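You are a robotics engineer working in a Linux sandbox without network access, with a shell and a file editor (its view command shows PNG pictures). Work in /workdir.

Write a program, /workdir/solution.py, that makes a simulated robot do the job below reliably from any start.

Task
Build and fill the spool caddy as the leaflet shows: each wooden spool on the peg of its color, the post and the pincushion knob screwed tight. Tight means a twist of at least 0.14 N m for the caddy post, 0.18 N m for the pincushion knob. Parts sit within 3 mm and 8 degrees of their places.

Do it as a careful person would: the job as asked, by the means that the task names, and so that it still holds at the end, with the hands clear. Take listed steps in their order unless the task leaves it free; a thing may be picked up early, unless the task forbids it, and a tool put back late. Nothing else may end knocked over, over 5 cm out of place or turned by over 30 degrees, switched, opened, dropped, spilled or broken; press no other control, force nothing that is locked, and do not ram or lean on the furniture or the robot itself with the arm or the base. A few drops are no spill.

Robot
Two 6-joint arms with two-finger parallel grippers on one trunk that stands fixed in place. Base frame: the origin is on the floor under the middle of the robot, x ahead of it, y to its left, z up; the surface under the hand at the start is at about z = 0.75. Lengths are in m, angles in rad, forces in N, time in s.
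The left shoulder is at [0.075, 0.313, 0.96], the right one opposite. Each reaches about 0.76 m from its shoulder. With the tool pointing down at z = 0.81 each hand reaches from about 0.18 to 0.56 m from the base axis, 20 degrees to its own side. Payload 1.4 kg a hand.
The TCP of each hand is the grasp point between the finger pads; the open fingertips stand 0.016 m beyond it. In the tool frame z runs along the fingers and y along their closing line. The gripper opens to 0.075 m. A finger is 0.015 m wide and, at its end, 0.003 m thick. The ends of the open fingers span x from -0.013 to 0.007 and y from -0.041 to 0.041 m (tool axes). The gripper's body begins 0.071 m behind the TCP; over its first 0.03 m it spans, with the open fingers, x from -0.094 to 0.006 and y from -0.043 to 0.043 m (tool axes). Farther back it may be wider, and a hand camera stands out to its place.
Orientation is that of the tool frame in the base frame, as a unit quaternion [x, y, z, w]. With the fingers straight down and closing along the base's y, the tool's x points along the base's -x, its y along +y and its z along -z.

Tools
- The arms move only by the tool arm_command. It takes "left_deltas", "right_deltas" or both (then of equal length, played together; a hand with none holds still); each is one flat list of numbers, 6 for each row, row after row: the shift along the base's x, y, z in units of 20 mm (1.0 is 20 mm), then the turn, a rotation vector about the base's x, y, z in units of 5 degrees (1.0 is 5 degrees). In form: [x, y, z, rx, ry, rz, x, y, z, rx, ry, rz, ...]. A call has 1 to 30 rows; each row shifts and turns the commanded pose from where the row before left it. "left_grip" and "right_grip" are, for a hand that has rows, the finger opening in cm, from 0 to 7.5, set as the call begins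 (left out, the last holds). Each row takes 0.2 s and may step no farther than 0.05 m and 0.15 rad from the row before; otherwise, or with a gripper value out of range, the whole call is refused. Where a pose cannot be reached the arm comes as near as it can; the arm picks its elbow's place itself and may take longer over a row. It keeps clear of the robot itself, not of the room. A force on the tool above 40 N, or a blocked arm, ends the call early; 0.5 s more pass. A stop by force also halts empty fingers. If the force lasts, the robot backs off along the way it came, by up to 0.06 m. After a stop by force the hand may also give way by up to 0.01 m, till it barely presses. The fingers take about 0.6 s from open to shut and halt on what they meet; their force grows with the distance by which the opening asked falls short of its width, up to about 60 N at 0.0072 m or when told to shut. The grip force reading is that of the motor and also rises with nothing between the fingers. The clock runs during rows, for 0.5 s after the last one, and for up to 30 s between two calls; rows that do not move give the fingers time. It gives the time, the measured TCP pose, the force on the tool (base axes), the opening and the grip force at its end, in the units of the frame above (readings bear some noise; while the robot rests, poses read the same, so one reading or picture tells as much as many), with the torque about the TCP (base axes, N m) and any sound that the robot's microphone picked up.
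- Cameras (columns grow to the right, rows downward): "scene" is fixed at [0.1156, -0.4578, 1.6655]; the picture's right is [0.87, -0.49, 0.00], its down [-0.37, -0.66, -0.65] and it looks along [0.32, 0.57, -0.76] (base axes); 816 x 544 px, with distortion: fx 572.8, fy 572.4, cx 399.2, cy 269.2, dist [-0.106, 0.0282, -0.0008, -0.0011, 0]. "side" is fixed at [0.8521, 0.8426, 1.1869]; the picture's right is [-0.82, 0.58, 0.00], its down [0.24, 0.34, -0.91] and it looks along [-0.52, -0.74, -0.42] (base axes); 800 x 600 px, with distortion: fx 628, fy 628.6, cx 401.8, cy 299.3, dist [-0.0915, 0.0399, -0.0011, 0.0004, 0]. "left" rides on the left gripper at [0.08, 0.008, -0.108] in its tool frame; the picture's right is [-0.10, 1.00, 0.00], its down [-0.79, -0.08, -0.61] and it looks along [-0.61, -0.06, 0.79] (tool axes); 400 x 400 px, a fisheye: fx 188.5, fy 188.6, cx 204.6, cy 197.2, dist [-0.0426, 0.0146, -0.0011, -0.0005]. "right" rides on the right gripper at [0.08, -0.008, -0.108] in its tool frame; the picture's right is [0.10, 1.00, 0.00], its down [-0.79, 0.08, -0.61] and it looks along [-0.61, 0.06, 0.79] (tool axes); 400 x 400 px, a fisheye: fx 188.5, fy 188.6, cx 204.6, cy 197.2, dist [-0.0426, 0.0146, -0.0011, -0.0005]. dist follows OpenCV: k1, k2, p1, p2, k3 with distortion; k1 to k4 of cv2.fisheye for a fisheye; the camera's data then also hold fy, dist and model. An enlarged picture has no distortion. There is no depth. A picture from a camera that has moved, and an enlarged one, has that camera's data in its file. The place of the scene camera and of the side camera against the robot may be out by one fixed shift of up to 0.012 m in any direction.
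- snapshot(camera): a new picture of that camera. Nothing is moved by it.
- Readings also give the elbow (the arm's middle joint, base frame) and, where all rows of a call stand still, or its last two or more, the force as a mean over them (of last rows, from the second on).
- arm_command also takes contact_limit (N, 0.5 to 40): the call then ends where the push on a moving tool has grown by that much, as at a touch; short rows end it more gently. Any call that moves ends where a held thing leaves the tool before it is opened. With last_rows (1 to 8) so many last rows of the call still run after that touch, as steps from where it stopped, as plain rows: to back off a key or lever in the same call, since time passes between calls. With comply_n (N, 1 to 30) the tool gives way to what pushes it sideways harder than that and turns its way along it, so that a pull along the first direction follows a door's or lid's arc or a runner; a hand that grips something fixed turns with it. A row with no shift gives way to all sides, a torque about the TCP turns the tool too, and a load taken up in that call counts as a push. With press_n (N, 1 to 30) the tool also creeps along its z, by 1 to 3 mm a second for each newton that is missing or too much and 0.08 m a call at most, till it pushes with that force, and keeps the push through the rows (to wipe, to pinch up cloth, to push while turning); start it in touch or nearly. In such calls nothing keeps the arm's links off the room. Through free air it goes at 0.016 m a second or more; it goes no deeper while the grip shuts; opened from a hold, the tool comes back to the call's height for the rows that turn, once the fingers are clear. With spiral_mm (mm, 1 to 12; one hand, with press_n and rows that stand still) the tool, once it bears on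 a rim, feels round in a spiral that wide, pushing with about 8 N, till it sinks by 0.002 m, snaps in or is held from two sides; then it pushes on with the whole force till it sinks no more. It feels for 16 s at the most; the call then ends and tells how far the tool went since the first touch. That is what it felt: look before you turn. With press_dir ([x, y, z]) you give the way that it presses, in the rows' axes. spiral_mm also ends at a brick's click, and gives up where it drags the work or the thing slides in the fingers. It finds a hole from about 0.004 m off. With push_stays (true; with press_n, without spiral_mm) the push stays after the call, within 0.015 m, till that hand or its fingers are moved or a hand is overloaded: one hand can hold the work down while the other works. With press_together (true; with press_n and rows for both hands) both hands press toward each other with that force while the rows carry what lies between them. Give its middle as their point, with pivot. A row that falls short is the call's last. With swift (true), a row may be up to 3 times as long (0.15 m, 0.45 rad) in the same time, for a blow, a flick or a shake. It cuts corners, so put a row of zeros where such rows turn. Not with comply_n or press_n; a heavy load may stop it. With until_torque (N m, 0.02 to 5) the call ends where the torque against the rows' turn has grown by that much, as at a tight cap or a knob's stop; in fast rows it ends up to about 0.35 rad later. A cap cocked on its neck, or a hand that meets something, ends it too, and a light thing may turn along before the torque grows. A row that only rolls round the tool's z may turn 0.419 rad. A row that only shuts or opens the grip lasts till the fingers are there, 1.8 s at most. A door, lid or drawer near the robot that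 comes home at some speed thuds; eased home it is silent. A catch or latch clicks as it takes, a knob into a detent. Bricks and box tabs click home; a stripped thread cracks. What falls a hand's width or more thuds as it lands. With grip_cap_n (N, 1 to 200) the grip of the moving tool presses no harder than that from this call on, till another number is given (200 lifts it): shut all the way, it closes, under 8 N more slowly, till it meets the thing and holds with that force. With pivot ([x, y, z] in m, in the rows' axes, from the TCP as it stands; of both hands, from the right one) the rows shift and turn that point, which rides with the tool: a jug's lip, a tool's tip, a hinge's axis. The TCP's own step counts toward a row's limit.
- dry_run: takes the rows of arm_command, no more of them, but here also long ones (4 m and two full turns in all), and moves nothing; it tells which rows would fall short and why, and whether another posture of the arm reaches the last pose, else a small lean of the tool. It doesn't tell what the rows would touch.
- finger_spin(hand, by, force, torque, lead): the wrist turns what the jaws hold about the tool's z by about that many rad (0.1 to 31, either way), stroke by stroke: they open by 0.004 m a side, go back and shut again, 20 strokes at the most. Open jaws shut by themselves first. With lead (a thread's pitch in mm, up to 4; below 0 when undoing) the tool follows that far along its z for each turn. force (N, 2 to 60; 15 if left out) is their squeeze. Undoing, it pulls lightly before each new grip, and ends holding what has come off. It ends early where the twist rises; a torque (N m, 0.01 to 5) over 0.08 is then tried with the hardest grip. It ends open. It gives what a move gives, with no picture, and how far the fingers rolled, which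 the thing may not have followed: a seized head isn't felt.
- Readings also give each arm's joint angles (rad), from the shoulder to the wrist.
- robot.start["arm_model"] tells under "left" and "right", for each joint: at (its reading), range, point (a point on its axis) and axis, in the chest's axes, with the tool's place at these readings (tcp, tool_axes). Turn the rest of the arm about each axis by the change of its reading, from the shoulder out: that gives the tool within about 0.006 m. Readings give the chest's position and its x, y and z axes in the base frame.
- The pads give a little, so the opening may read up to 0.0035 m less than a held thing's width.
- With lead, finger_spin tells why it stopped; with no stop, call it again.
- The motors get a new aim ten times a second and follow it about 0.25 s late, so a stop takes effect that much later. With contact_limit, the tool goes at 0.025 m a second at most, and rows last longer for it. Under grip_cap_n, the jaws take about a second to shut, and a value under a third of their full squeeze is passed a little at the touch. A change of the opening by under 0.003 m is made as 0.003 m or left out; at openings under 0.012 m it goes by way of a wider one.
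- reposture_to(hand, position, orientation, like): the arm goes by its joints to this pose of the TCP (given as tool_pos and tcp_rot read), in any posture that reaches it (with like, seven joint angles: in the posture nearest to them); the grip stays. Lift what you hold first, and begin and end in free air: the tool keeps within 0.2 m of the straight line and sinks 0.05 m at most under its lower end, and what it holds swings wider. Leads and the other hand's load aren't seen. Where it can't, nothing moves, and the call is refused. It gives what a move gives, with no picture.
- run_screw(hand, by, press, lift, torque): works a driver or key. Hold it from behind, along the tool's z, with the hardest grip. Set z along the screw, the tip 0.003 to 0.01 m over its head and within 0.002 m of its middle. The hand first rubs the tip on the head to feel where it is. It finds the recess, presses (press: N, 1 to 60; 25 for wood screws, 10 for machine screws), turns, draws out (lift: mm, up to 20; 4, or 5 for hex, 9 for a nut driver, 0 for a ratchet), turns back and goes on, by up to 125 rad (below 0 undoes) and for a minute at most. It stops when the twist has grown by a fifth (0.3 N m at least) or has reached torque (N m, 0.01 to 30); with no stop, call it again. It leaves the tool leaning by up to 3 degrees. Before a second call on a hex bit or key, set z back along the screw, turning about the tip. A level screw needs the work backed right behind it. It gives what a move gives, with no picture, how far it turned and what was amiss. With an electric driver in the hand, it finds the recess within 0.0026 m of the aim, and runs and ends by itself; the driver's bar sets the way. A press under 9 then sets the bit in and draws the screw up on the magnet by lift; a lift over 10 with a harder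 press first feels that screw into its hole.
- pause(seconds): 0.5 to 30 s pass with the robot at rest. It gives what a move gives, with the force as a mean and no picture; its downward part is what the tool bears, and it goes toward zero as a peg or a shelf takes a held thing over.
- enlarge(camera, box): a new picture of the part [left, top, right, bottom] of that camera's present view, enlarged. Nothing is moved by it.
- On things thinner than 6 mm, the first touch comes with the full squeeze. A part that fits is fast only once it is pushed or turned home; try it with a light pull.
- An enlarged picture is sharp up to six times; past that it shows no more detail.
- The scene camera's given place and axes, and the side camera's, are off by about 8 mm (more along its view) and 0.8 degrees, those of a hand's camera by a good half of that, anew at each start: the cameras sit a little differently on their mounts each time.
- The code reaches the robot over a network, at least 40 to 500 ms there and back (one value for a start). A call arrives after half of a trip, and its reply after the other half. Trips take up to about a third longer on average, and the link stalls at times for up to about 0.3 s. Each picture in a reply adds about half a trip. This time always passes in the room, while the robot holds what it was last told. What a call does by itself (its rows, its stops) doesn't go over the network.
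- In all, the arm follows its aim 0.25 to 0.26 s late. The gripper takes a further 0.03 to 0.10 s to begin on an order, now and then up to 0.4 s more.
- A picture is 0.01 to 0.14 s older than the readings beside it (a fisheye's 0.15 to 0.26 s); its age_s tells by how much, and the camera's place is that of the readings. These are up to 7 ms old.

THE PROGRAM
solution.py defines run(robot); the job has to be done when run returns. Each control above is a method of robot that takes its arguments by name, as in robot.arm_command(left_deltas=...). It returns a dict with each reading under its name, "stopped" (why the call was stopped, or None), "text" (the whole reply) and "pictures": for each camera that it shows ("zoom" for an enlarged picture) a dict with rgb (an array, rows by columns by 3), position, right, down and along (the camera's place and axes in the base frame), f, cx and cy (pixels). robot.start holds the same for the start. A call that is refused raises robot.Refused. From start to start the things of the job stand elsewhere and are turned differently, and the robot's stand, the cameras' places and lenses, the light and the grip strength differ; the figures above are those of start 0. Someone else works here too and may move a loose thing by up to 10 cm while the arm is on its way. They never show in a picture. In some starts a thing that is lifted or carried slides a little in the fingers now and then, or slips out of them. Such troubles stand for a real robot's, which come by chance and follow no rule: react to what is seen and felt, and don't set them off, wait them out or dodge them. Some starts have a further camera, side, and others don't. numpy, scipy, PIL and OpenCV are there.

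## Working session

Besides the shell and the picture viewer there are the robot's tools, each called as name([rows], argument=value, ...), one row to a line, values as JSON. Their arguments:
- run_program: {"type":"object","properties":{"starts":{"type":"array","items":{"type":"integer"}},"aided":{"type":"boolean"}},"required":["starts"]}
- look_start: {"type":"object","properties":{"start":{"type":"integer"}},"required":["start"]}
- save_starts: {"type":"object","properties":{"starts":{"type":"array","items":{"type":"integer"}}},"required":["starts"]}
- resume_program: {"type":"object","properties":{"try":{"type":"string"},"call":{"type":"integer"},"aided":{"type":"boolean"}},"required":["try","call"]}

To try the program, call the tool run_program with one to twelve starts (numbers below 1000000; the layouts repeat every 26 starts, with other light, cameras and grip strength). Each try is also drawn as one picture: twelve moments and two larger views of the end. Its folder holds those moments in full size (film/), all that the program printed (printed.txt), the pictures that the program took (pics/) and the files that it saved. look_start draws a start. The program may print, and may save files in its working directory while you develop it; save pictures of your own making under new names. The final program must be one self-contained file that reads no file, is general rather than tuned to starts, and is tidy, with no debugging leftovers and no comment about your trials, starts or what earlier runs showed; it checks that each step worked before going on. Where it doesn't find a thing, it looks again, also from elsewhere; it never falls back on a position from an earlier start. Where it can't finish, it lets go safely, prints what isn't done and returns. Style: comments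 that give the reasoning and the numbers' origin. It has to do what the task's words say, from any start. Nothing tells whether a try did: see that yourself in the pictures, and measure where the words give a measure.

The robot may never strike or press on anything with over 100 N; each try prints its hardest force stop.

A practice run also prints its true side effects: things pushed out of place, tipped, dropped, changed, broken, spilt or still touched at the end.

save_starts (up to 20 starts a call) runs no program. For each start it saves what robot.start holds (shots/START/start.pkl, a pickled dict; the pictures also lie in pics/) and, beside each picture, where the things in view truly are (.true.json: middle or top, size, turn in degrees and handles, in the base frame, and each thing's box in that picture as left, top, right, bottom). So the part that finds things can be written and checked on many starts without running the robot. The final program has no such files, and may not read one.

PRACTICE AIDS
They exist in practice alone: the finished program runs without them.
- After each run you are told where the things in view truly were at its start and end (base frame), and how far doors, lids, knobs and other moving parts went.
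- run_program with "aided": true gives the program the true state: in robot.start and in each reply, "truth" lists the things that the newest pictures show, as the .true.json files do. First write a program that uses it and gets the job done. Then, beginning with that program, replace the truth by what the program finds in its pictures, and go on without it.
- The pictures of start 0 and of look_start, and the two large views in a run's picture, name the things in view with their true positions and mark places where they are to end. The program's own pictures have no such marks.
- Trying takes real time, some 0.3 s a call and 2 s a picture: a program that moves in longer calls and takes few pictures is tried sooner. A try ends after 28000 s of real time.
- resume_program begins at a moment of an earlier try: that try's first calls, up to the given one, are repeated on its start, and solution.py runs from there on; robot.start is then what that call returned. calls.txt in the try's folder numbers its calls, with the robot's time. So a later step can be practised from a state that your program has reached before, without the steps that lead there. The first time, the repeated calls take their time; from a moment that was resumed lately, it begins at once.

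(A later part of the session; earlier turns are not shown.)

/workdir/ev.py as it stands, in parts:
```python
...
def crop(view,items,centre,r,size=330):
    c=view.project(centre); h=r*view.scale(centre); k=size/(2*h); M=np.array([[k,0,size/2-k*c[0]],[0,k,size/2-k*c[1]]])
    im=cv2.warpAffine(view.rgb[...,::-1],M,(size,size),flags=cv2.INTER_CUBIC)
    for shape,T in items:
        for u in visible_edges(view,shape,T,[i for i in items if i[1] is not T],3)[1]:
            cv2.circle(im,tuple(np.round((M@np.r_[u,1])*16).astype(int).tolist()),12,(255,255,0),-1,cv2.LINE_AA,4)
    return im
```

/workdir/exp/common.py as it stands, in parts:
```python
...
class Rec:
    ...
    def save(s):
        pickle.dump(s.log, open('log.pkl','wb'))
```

```bash
cd /workdir && cat src/65_lookout.py && sed -n 1,200p src/70_job.py
```

```text
# ---------------------------------------------------------------------------------------------
# Keeping the world up to date: the first survey, searching, and checking on what is known.
# ---------------------------------------------------------------------------------------------

# The parts are laid out within 0.46 m of the base and may be moved by 0.1 m; what looks like one farther
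# off is other people's. The table within the arms' reach is searched in patches, each enlarged on its own.
SCATTER = 0.58
PATCHES, PATCH_HALF = np.stack(grid([0.33, 0.63], [0.0, -0.3, 0.3, -0.58, 0.58], [TABLE]), -1), 0.18


class Lookout:
    def __init__(self, rig, world, planner):
        self.rig, self.world, self.planner = rig, world, planner
        self.mirages = []       # (kind, place) of sightings that did not hold up from close by

    def go(self, arm, q, load=None, grip=None, floor=None):
        """Brings the arm exactly to the joints q by a clear way."""
        arm.grip = arm.grip if grip is None else grip
        self.rig.arrive(arm, q, self.planner.route(arm, arm.true(q + LEAD_IN), load, floor), grip=grip)

    def park(self, *arms, floor=None):
        for arm in arms:
            if np.abs(arm.goal - arm.home).max() > 0.02:
                self.rig.move(arm, self.planner.route(arm, arm.true(arm.home), floor=floor))

    def screened(self, view, point):
        """The view with the leaflet masked, if that stands between the camera and this point."""
        leaflet = self.world.leaflet
        if leaflet is not None and carry(inverse(leaflet @ SHEET), np.array([view.eye, point]))[:, 2].prod() < 0:
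            view.cover(carry(leaflet @ SHEET, SQUARE * (SHEET_HALF + [0.008, 0.008, 0])))
        return view

    def look(self, name, points):
        return self.screened(self.rig.look(name, points), points.mean(0))

    def in_sight(self, name, points, others=()):
        """The share of these points that a camera would show, told without taking a picture."""
        view = self.screened(self.rig.masked(name, self.rig.lenses[name], points.mean(0)), points.mean(0))
        return (view.shows(view.project(points)) & ~in_front(view.eye, points, others)).mean()

    # The first survey.

    def survey(self):
        rig, world = self.rig, self.world
        for arm in rig.arms:
            rig.regain(arm)
        self.park(*rig.arms)
        self.spot_base()
        self.overview()
        rough = world.base.T
        sightings = [self.watch_base(arm) for arm in rig.arms]
        for name in list(rig.fixed):
            view, fit = self.sight_base(name)
            if not fit:
                self.uncover(name)
            elif length(view.project(carry(fit.T, BASE.rims)) - view.project(carry(rough, BASE.rims))).mean() > 2 * MM * view.scale(rough[:3, 3]):
                raise Trouble('the base was moved while the arms took their bearings from it')
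        world.base.T = on_table(calibrate(rig.arms, sightings, rough))
        rig.fixed = {name: world.base.T @ inverse(rough) @ T for name, T in rig.fixed.items()}
        self.overview()
        self.search()

    def sight_base(self, name, radius=0.07):
        base = self.world.base.T[:3, 3]
        view = self.look(name, ball(base, BASE.radius + radius / 2))
        return view, find_base(view, base, radius)

    def spot_base(self):
        """Finds the base roughly, anywhere on the table."""
        middle = np.array([0.5, 0.0, TABLE])
        for name in self.rig.cameras:
            self.world.base.T = ring_of_colours(self.rig.look(name, ball(middle, 0.42)), middle, 0.42, TABLE + 0.02)
            if self.world.base.T is not None:
                view, fit = self.sight_base(name)
                if fit:
                    self.world.base.T = on_table(lowered(fit.T, view.eye, fit.T[2, 3] - TABLE))
                    return
        raise Trouble('the caddy base is not to be seen')

    def overview(self):
        """Sets the cameras right by the base, and finds the leaflet and the boards."""
        world, base, views = self.world, self.world.base.T, []
        world.leaflet = None
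        for name in self.rig.cameras:
            _, fit = self.sight_base(name)
            if fit:
                views.append(self.rig.look(name, ball(base[:3, 3] + 0.05 * UP, 0.42)))
                views[-1].T = base @ inverse(fit.T) @ views[-1].T
                if name in self.rig.fixed:
                    self.rig.fixed[name] = views[-1].T
        world.leaflet = find_leaflet(views, base) if views else None
        if world.leaflet is None:
            raise Trouble('the leaflet, which the arms have to miss, is not to be made out')
        for view in views:
            view.cover(carry(world.leaflet, LEAFLET.outlines[0]))
        world.boards = find_boards(views, base, world.leaflet)

    def uncover(self, name):
        """Sets right a fixed camera from which a parked elbow hides the base. Left as it is, it would be centimetres off."""
        rig = self.rig
        arm = min(rig.arms, key=lambda arm: length(arm.mount - rig.fixed[name][:3, 3]))
        with suppress(Trouble):
            rig.move(arm, self.planner.route(arm, arm.true(arm.home + [0, 0.7, -0.7, 0, 0, 0]), floor=TABLE + 0.115))
        view, fit = self.sight_base(name)
        self.park(arm)
        if fit:
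            rig.fixed[name] = self.world.base.T @ inverse(fit.T) @ view.T
        else:
            rig.cameras.remove(name)
            del rig.fixed[name]

    def watch_base(self, arm):
        """Sightings of the base from nine stands; on the way the camera is shown the fingers."""
        sightings, fingers = [], []
        stands = [q + arm.offset for q in self.planner.stands(arm, 9)]
        for i, q in enumerate(islice(stands, 14)):
            self.go(arm, arm.within(q - arm.offset), grip={1: 0.06, 3: 0.02, 5: 0.04}.get(i, WIDEST), floor=TABLE + 0.115)
            if arm.grip < WIDEST:
                points = np.vstack([*both_fingers(FINGER + 0.004 * UP, arm.opening + 0.024), ball(0.017 * UP, 0.022)])
                view = View(self.rig.enlarge(arm.name, arm.camera_read, points), arm.camera_read)
                fingers.append((view, Outline(*both_fingers(FINGER, arm.opening))))
            view, fit = self.sight_base(arm.name, 0.07 if sightings else 0.14)
            if not fit:
                stands.append(q)        # to be tried again at the end
                continue
            # Beyond the picture's own doubt the joints scatter by about half a millimetre.
            spread = np.linalg.inv(fit.information) + np.linalg.inv(doubt(0.5 * MM, 0.002))
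            sightings.append((arm.now, inverse(view.T) @ fit.T, np.linalg.cholesky(np.linalg.inv(spread)).T))
            # The wrist's readings are degrees off. Taking that out at once keeps the base in the next pictures.
            arm.offset[3:] += np.linalg.solve(arm.motion(arm.now, view.eye)[3:, 3:].T, between(fit.T, self.world.base.T)[3:])
        self.park(arm, floor=TABLE + 0.115)
        if len(sightings) < 6:
            raise Trouble(f'the {arm.name} camera does not see the base')
        place_camera(arm, fingers)
        return sightings

    # Loose parts.

    def search(self, names=None, thorough=False):
        """Looks for all parts whose place is not known; a thorough search begins with the top of the caddy."""
        world, doubtful = self.world, []
        tops = ((world.base, 0.02), (world.base, 0.06), (world.tier, 0.007)) if thorough else ()
        patches = [(host, host.T[:3, 3] + top * UP, host.kind.shape.radius) for host, top in tops if host.T is not None]
        patches += [(None, centre, PATCH_HALF) for centre in PATCHES]
        for name in names or self.rig.cameras:
            kinds, tried = dict.fromkeys(part.kind for part in world.parts if part.T is None), []
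            found = [sighting for patch in patches if kinds for sighting in self.scan(name, kinds, *patch)]
            for _, kind, place, host in sorted(found, key=lambda sighting: (sighting[3] is None, -sighting[0])):
                eye = self.rig.camera(name)[:3, 3]
                known = in_front(eye, lowered(pose(position=place), eye, 0.017)[None, :3, 3], world.shapes(host))[0]
                if known or not world.missing(kind) or any(other is kind and length(spot - place) < 0.015 for other, spot in tried):
                    continue
                tried.append((kind, place))
                view = self.look(name, ball(place, 1.4 * kind.shape.span + 0.02))
                fit = recognise(view, kind, place, 0.012 + 0.4 * kind.shape.span, world.shapes())
                if fit and not world.in_line(kind, kind.shape.middle(fit.T), view.eye):
                    # A fit to a scrap of a part, or to a few pixels, proves little.
                    shown = self.in_sight(name, carry(fit.T, kind.shape.rims), world.shapes())
                    rating, T = fit.support * min(1, shown / 0.7, fit.seen / 35) - kind.support, world.settled(kind, fit.T, view.eye)
                    if rating > SURE:
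                        world.missing(kind).T = T
                    else:
                        doubtful.append((rating, kind, T))
        # Weak fits count only where no camera has found anything better.
        for rating, kind, T in sorted(doubtful, key=lambda sighting: -sighting[0]):
            middle = kind.shape.middle(T)
            mirage = any(other is kind and length(spot - middle) < 0.03 for other, spot in self.mirages)
            if rating > -0.1 and world.missing(kind) and not mirage and not world.loose(middle, 0.015):
                world.missing(kind).T = T

    def forget(self, part):
        """Takes in that a part is not where it seemed to be."""
        self.mirages.append((part.kind, part.middle))
        part.T = None

    def scan(self, name, kinds, host, centre, half):
        """Sightings on one patch of the table, or of a host's top: (clearness, kind, place, host)."""
        points = centre + half * np.stack(grid([-1, 0, 1], [-1, 0, 1], [0]), -1)
        if self.in_sight(name, points) < 0.2:
            return []
        view = self.look(name, points)
        # The leaflet's pictures would pass for parts; but real ones may lean on its lowest 5 cm.
        view.cover(carry(self.world.leaflet @ SHEET @ shift(x=0.025), SHEET_CORNERS * [5 / 6, 1, 1]))
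        for thing in self.world.things(host):
            if thing.middle[2] > centre[2]:
                view.cover(carry(thing.T, thing.kind.shape.rims))
        return [(clearness, kind, place, host) for kind in kinds for clearness, place in sightings(view, kind, centre, half)
                if length(place - self.world.base.middle) < SCATTER and place[0] > 0.17
                and min(length((place - arm.mount)[:2]) for arm in self.rig.arms) < REACH]

    def hunt(self, part):
        """Searches till the part is found: from home, then from stands all round the base."""
        self.park(*self.rig.arms)
        self.search(thorough=True)
        for arm in self.rig.arms:
            for q in self.planner.stands(arm, 4) if part.T is None else ():
                if part.T is None:
                    self.go(arm, q, floor=TABLE + 0.115)
                    self.search([arm.name], thorough=True)
            self.park(arm)
        if part.T is None:
            self.mirages.clear()
            raise Trouble(f'the {part.kind.name} is not to be found')

    def confirm(self, part, names):
        """Measures a part anew with the first of these cameras that shows it. False if it has gone."""
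        world, kind, others, missed = self.world, part.kind, self.world.shapes(part), False
        for name in names:
            if self.in_sight(name, carry(part.T, kind.shape.rims), others) < 0.6:
                continue
            view = self.look(name, kind.shape.around(part.T, 0.025))
            # Up on the tier's dark walnut, edges are as faint as in the hand's shadow.
            fit = refit(view, kind, part.T, 0.006 if part.seat else 0.012, others, HAND_SHADE * (part.middle[2] > TABLE + 0.1))
            if not part.seat and not (fit and fit.support > kind.support + 0.15):
                # It may have tumbled, or be of another size in the picture: nearer, farther, on a board or just behind one.
                T, _ = slide(view, kind.shape, part.T, 0.015, others)
                guesses = [lowered(T, view.eye, (T - part.T)[2, 3] + step) for step in (0, BOARD_HEIGHT, -BOARD_HEIGHT)]
                fit = best_fit(fit, recognise(view, kind, part.middle, 0.025, others), *(refit(view, kind, T, 0.006, others) for T in guesses))
            missed = True
            if not fit:
                continue
            T, close = world.settled(kind, fit.T, view.eye), length(part.middle - view.eye) < 0.35
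            # A part that seems to have left the ground was moved away along the line of sight.
            if part.seat or world.aloft(kind, part.T) or not world.aloft(kind, T):
                # A camera that is far off does not improve on what is known, unless the part has moved.
                if not part.seat and (close or length(kind.shape.middle(T) - part.middle) > 0.008):
                    part.T, part.sunk = T, close * (kind.shape.middle(T) - kind.shape.middle(fit.T))[2]
                return True
        return not missed

    def review(self, parts, names):
        """Checks on these loose parts, which someone may have moved, and looks for any that have gone."""
        gone = [part for part in parts if not self.confirm(part, names)]
        for part in gone:
            self.forget(part)
        if gone:
            self.search()

    # The caddy, and parts on their way to it.

    def locate_caddy(self, names, turned=0.0):
        """Measures the caddy anew; it may have been turned clockwise by up to so much, or moved by someone."""
        world, shape = self.world, self.world.built(self.world.base)
        for radius, yaws in (0.015, np.arange(12, -13 - turned / DEG, -4)), (0.13, np.arange(0, 360, 8)):
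            for name in sorted(names, key=lambda name: radius > 0.1 and name not in self.rig.fixed):
                base = world.base.T
                if self.in_sight(name, carry(base, BASE.rims)) < 0.4:
                    continue
                view = self.look(name, np.r_[ball(base[:3, 3], 0.09 + radius), base[None, :3, 3] + shape.height * UP])
                for reach, turns in (radius, yaws), (0.012, np.arange(-6, 7, 3)):
                    base, _ = max((slide(view, shape, base @ turn(2, yaw * DEG), reach) for yaw in turns), key=lambda trial: trial[1])
                    base = lowered(base, view.eye, base[2, 3] - TABLE)
                fit = Fit([(view, shape)], base, doubt(0.005, (0.012, 0.012, 0.05)))
                if fit.support > 0.4 and coloured(view, shape, fit.T, PEG_COLOURS[:-1]):
                    world.follow(world.base, fit.T)
                    return
        raise Trouble('the caddy is not to be made out')

    def locate_tier(self):
        """Measures how the tier is turned on the post, by its pins and what sits on them."""
< truncated lines 263-278 >
...f.look(name, shape.around(part.T, 0.025))
                T, _ = slide(view, shape, part.T, 0.006, others)
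                if coloured(view, shape, T, [part.kind.colour], others):
                    return True
                missed |= len(colour_spots(view, shape, T, others).get(part.kind.colour, ())) > 20
        return not missed

    def in_hand(self, arm, part, held):
        """The pose in the tool frame of a part that should be at held."""
        T, others = arm.tool @ held, self.world.shapes(part)
        if arm.holding and in_front(self.rig.camera(arm.name)[:3, 3], carry(T, part.kind.shape.rims), others).mean() > 0.3:
            return held     # something is in the way, so the fingers' word has to do
        fit = arm.holding and refit_held(self.look(arm.name, part.kind.shape.around(T, 0.012)), part.kind, T, arm.tool, others)
        if not fit:
            raise Trouble(f'the {part.kind.name} is not to be seen in the hand')
        return inverse(arm.tool) @ fit.T

    def gauge(self, arm, part, seat, held=None, known=False):
        """The part's pose measured against its host, and its pose in the hand if it is held; None if it is not there.

        Part and host are seen in the same pictures, so the arm's errors drop out. The hand's camera is weak on
        distance; cameras that look from other sides make up for that. If held is known, the host alone is measured.
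        """
        world, host, kind = self.world, seat.host, part.kind
        shape = TIER_WITH_STUD if host is world.tier else BASE_WITH_POST if world.post.tight else BASE
        others = world.shapes(part, host, world.post if world.post.tight else None)
        T = part.T if held is None else arm.tool @ held
        points = np.r_[kind.shape.around(T, 0.008), ball(seat.pose[:3, 3] + seat.peg * UP, 0.045), ball(host.T[:3, 3], 0.045)]
        view = self.look(arm.name, points)
        T = part.T if held is None else arm.tool @ held
        correction = register(view, shape, host.T, 0.012, others + [(kind.shape, T)])
        if correction is None:
            raise Trouble(f'the {host.kind.name} is not where it was')
        tool, around = correction @ arm.tool, others + [(shape, host.T)]
        if known:
            T = tool @ held
        else:
            fit = refit(view, kind, T, 4 * MM, around, HAND_SHADE) if held is None else refit_held(view, kind, tool @ held, tool, around)
            if not fit:
                return None, None
            sights = [(view, kind.shape)]
            for name in self.rig.cameras_from(arm)[1:]:
                if self.in_sight(name, carry(fit.T, kind.shape.rims), others) > 0.3 and self.in_sight(name, carry(host.T, shape.rims)) > 0.3:
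                    view = self.look(name, np.r_[points, host.kind.shape.around(host.T, 0.0)])
                    if register(view, shape, host.T, 0.008, others + [(kind.shape, fit.T)]) is not None:
                        sights.append((view, kind.shape))
            T = Fit(sights, fit.T, doubt(0.003, 0.06), around, reaches=(4, 3, 2, 2)).T
            if held is None and kind is THIMBLE_KIND and length((T - seat.pose)[:3, 3]) < 7 * MM:
                # Brass mirrors the walnut, so its edges tell its distance badly. But this near it has to stand flat on the tier.
                flat = shift(*kind.shape.middle(T)[:2], seat.pose[2, 3])
                T = Fit(sights, flat, doubt((0.003, 0.003, 0.0002), 0.005), around, reaches=(6, 4, 3, 2, 2)).T
        relative = inverse(host.T) @ T
        world.follow(host, inverse(correction) @ host.T)
        return host.T @ relative, inverse(tool) @ T


# ---------------------------------------------------------------------------------------------
# The job.
# ---------------------------------------------------------------------------------------------

SQUEEZE = 0.009     # asking for this much less than a part's width gives the full grip
GAP = 0.007         # a part is lined up this far above the tip of its peg
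ENTERED = 0.004     # a part whose foot reads this far below the tip is on; on the chamfer it reads 3 mm at most
PITCH = 0.001       # of both threads
PATIENCE = 4000     # after so many seconds, well over twice what the job takes, nothing is tried over and over
# How closely a correction has to meet the wanted shift (m) and turn (rad): tilt matters less than place.
EXACT = np.array([1e-4, 1e-4, 1e-4, 0.01, 0.01, 0.01])


def misplacement(part, T, target):
    """The step from the part's pose T to target. Only the tier's yaw counts, and that by quarter turns."""
    yaw = wrap(yaw_of(target) - yaw_of(T), np.pi / 2) if part.kind is TIER_KIND else 0.0
    return np.r_[target[:3, 3] - T[:3, 3], np.cross(T[:3, 2], UP)[:2], yaw]


class Job:
    def __init__(self, robot):
        self.rig, self.world = Rig(robot), World()
        self.planner = Planner(self.world, self.rig.arms)
        self.lookout = Lookout(self.rig, self.world, self.planner)
        self.surveyed = False
        self.anchor = None      # where the caddy is to stay
        self.dragged = None     # where the last stroke left it
        self.carried = None     # the step whose part is in a hand
        self.upset = False      # whether something went wrong and has not been cleared up

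    # Small moves.

    def hover(self, grasp):
        self.lookout.park(*(arm for arm in self.rig.arms if arm is not grasp.arm))
        # Over hundreds of rows the robot's sum of them drifts from ours by a degree, which would spoil the fine moves.
        self.rig.tell(grasp.arm, grasp.arm.told)
        self.lookout.go(grasp.arm, grasp.arm.solve(shift(z=HOVER) @ grasp.tool), grip=grasp.opening)

    def descend(self, arm, tool):
        q = arm.solve(tool)
        self.rig.arrive(arm, q, arm.line(arm.true(q + LEAD_IN), 0.06))

    def rise(self, arm, by=HOVER):
        """Lifts the hand, as straight as the joints' ranges allow."""
        goals = arm.within(arm.line(shift(z=by) @ arm.true(arm.goal), 0.06))
        self.rig.move(arm, goals + arm.goal - arm.within(arm.goal))

    def let_go(self, grasp):
        self.carried = None
        self.rig.move(grasp.arm, grip=max(grasp.width, grasp.arm.opening) + LET_GO)
        self.rise(grasp.arm)

    # Taking a part and putting it somewhere.

    def take(self, step):
        """Picks the step's part up. False if a close look shows that the step has to be planned anew."""
        part, arm, before = step.part, step.grasp.arm, step.part.T
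        self.hover(step.grasp)
        part.sunk = 0.0
        self.lookout.review(self.world.loose(part.middle, 0.22), self.rig.cameras_from(arm))
        step.grasp = grasp = self.planner.adjusted(part, step.grasp, before)
        if not grasp:
            return False
        # Far out an arm may stand some millimetres higher or lower than it reckons; its camera shows that to 2 mm.
        grasp.tool = shift(z=-np.clip(part.sunk - np.clip(part.sunk, -2 * MM, 2 * MM), -6 * MM, 6 * MM)) @ grasp.tool
        self.descend(arm, grasp.tool)
        if (arm.tool - grasp.tool)[2, 3] > 0.005:
            raise Trouble(f'the hand does not get down to the {part.kind.name}')
        self.rig.move(arm, grip=grasp.width - SQUEEZE)
        if not arm.holding:
            self.lookout.forget(part)
            raise Trouble(f'the fingers missed the {part.kind.name}')
        if arm.opening > grasp.width + 0.008:
            raise Trouble(f'the {part.kind.name} has jammed askew between the fingers')
        # Along the pads the part sits off by as much as the hand did; across them it was centred.
        grasp.held = pose(position=(inverse(arm.tool) @ grasp.tool)[:3, 3] * [1, 0, 1]) @ grasp.held
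        self.carried = step
        self.rise(arm)
        grasp.held = self.lookout.in_hand(arm, part, grasp.held)
        return True

    def bring(self, step):
        """Carries the part to just above its goal. It may slide on the way, and the plan then follows."""
        part, grasp, arm = step.part, step.grasp, step.grasp.arm
        yaws = HEADINGS if tilt_of(step.goal) < 15 * DEG else np.array([0, -10, 10]) * DEG
        for _ in range(3):
            plan = self.planner.carrying(part, [grasp], step.goal, step.seat, yaws, slack=0.003)
            if not plan:
                break
            above = pose(position=step.seat.aside + (step.seat.peg + 0.014) * UP if step.seat else 0.03 * UP) @ plan.goal
            self.lookout.go(arm, arm.solve(above @ inverse(grasp.held)), (part, grasp.held))
            planned, grasp.held = grasp.held, self.lookout.in_hand(arm, part, grasp.held)
            if length((planned - grasp.held)[:3, 3]) < 0.005 and length((planned - grasp.held)[:3, 2]) < 6 * DEG:
                step.goal = plan.goal
                return
        raise Trouble(f'the {part.kind.name} sits badly in the hand')

    def set_down(self, step):
        """Sets the part on the ground, aiming a millimetre low so that it does not drop."""
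        self.descend(step.grasp.arm, shift(z=-MM) @ step.goal @ inverse(step.grasp.held))
        step.part.T = step.goal
        self.let_go(step.grasp)

    def line_up(self, step):
        """Brings the part roughly over its peg. Gives its pose on the peg's tip, by this arm's own reckoning."""
        part, seat, grasp, arm = step.part, step.seat, step.grasp, step.grasp.arm
        exact = EXACT * [1, 1, 1, 1, 1, 1 if part.kind is TIER_KIND else 100]
        # The bores' play allows 2 degrees of tilt, and twice that on the tier's short pins.
        upright = (3.0 if part.kind in (BOBBIN_KIND, THIMBLE_KIND) else 1.5) * DEG
        for tries in range(7):
            T, held = self.lookout.gauge(arm, part, seat, grasp.held) if arm.holding else (None, None)
            if T is None:
                raise Trouble(f'the {part.kind.name} is not to be seen in the hand')
            grasp.held, move, slant = held, misplacement(part, T, shift(z=seat.peg) @ seat.pose), arm.slant(grasp.foot)
            top, miss, tilt = nudged(arm.tool @ held, move), length(move[:3] - move[2] * slant), length(move[3:])
            if length(move[:3]) > 0.04 or tilt > 15 * DEG:
                break
            if miss > 0.012 or tilt > upright + tries / 3 * DEG:
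                move[:3] += GAP * slant + seat.aside
                self.rig.arrive(arm, arm.now + arm.share(grasp.foot, move, exact))
            elif miss > (2.5 + tries / 2) * MM:
                self.aim(grasp, top)
            else:
                return top
        raise Trouble(f'the {part.kind.name} cannot be lined up with its peg')

    def aim(self, grasp, target, above=4 * MM):
        """Brings the held part so far above the pose target, such that the shoulder alone would sink it there.

        Whole moves scatter by 2 mm, but a bore finds its peg only from 1.5 mm off. So single joints are
        jogged till the readings show the aim right.
        """
        arm, upright = grasp.arm, target @ inverse(grasp.held)
        effect, slant = arm.motion(arm.now, grasp.foot), arm.slant(grasp.foot)
        tilting = 0.012     # a degree of tilt is as bad as 0.2 mm of miss
        rates = np.c_[(effect[:, :3] - effect[:, 2:3] * slant)[:, :2], tilting * effect[:, 3:5]]
        for tries in range(7):
            off = grasp.foot - target[:3, 3]
            miss = (off - off[2] * slant)[:2]
            change = arm.trim(np.r_[miss, tilting * between(upright, arm.tool)[3:5]], rates) * (length(miss) > (0.4 + 0.1 * tries) * MM)
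            excess = off[2] + change @ effect[:, 2] - above
            change[1] = -excess / effect[1, 2] * (abs(excess) > 2 * MM)
            if not change.any():
                break
            self.rig.jog(arm, change, 1 + int(abs(excess) / 0.008), free=off[2] > MM)

    def sink(self, grasp, target, farther):
        """Lets the shoulder sink the held part to the pose target and so much farther."""
        by = grasp.foot[2] - target[2, 3] + farther
        self.rig.jog(grasp.arm, -by * np.eye(6)[1] / grasp.arm.motion(grasp.arm.now, grasp.foot)[1, 2], 1 + round(abs(by) / 0.007))

    def enter(self, grasp, top):
        """Threads the part onto the peg, on whose tip it has the pose top, and tells whether it went on."""
        self.aim(grasp, top)
        self.sink(grasp, top, 0.005)
        for force in 3.5, 5.0:
            if top[2, 3] - grasp.foot[2] < ENTERED:
                self.rig.wiggle(grasp.arm, grasp.foot, force)
        return top[2, 3] - grasp.foot[2] > ENTERED

    def thread_on(self, step):
        """Gets the part onto the tip of its peg. Gives the tool's pose for the part pushed home."""
        part, seat, grasp, arm = step.part, step.seat, step.grasp, step.grasp.arm
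        # The foot swings toward the shoulder as it sinks, so it is aimed a little beyond the peg. That is
        # also the way in which the cameras are least sure, so later tries aim farther and nearer.
        for beyond in np.array([0.6, 0.6, 1.8, -0.6, 0.6]) * MM:
            top = self.line_up(step)
            if self.enter(grasp, pose(position=beyond * unit((top[:3, 3] - arm.mount) * [1, 1, 0])) @ top):
                return shift(z=part.thread - seat.peg - MM) @ top @ inverse(grasp.held)
            above = pose(position=GAP * arm.slant(grasp.foot) + seat.aside) @ top
            self.rig.arrive(arm, arm.solve(above @ inverse(grasp.held)), arm.line(shift(z=GAP) @ arm.tool))
        raise Trouble(f'the {part.kind.name} does not go onto its peg')

    def set_over(self, step):
        """Sets the thimble over its pin. Its mouth is three times as wide, so nothing but the aim puts it in its place."""
        part, seat, grasp, arm = step.part, step.seat, step.grasp, step.grasp.arm
        # The outline of the shiny brass makes it seem half a millimetre nearer than it is.
        nearer = pose(position=0.5 * MM * unit((self.rig.camera(arm.name) - seat.pose)[:3, 3] * [1, 1, 0]))
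        target = nearer @ shift(z=-seat.peg) @ self.line_up(step)
        for tries in range(4):
            self.aim(grasp, target, seat.peg + 4 * MM)
            for _ in range(2):
                if grasp.foot[2] > target[2, 3] + MM:
                    self.sink(grasp, target, MM)
            # Down here it mirrors the walnut and shows hardly an edge, so its place in the hand is taken as seen above.
            T, _ = self.lookout.gauge(arm, part, seat, grasp.held, known=True)
            if length((nearer @ seat.pose - T)[:2, 3]) < (1.2 + 0.2 * tries) * MM:
                break
            target = nudged(arm.tool @ grasp.held, misplacement(part, T, nearer @ seat.pose))

    def put_on(self, step):
        part, seat, grasp, arm = step.part, step.seat, step.grasp, step.grasp.arm
        if part.kind is THIMBLE_KIND:
            self.set_over(step)
            part.seat, part.T = seat, seat.pose
        else:
            home = self.thread_on(step)
            # Whatever happens now, the part stays: pulled off, it may jam and take the caddy along.
```

```bash
cd /workdir && python3 - <<'E'
from PIL import Image, ImageDraw
ims=[]
for s in range(400,412):
    im=Image.open(f'runs/039_start{s}/film.png').convert('RGB')
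    c=im.crop((0,600,640,1000))
    ImageDraw.Draw(c).text((5,380),str(s),fill=(255,0,0))
    ims.append(c)
for k in range(2):
    M=Image.new('RGB',(640*3,400*2))
    for i,c in enumerate(ims[6*k:6*k+6]):
        M.paste(c,(640*(i%3),400*(i//3)))
    M.save(f'ends039_{k}.png')
E
grep -n "def makeshifts" -A60 src/60_planning.py | head -150; cat t95.py | head -50
```

```text
import json,cv2,numpy as np
from lib import *
from PIL import Image
np.set_printoptions(precision=1,suppress=True,linewidth=200)
d='runs/039_start400/pics/'
j0=json.load(open(d+'000_right.json')); print(j0)
cam=np.eye(4); cam[:3,:3]=np.array([[0.10,1,0],[-0.79,0.08,-0.61],[-0.61,0.06,0.79]]).T; cam[:3,:3]=Rotation.from_matrix(cam[:3,:3]).as_matrix(); cam[:3,3]=[0.08,-0.008,-0.108]
for n in (615,644,675,679,710,714,744,774,778,782,820,835,839,852,883,887,891):
    j=json.load(open(d+'%d_zoom.json'%n)); j['rgb']=np.array(Image.open(d+'%d_zoom.png'%n).convert('RGB'))
    T=camera_pose(j); v=View(j,T)
    tool=T@inverse(cam); q=joints_for(tool,np.array([0.06,-0.3,0.96]))
    near=v.eye+0.135*unit(v.rays(v.size*np.array([0.53,0.48])))
    G,_=slide(v,KNOB,KNOB.placed(near,0,0),0.015)
    f=Fit([(v,KNOB)],G,doubt(0.02,0.15),reaches=(20,14,10,6,4,2.5,2))
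    rel=inverse(tool)@f.T
    print(n,'sup %.2f'%f.support,'foot',f.T[:3,3]*1e3,'tilt %.1f'%(tilt_of(f.T)/DEG),'pad',(tool@PAD)[:3,3]*1e3,'pitch %.0f'%(np.arctan2(-tool[2,0],-tool[2,2])/DEG),'pad in knob frame',(turn(2,-heading_of(tool[:3,2]))@pose(position=-f.T[:3,3])@tool@PAD)[:3,3]*1e3,'q',q*100)
```

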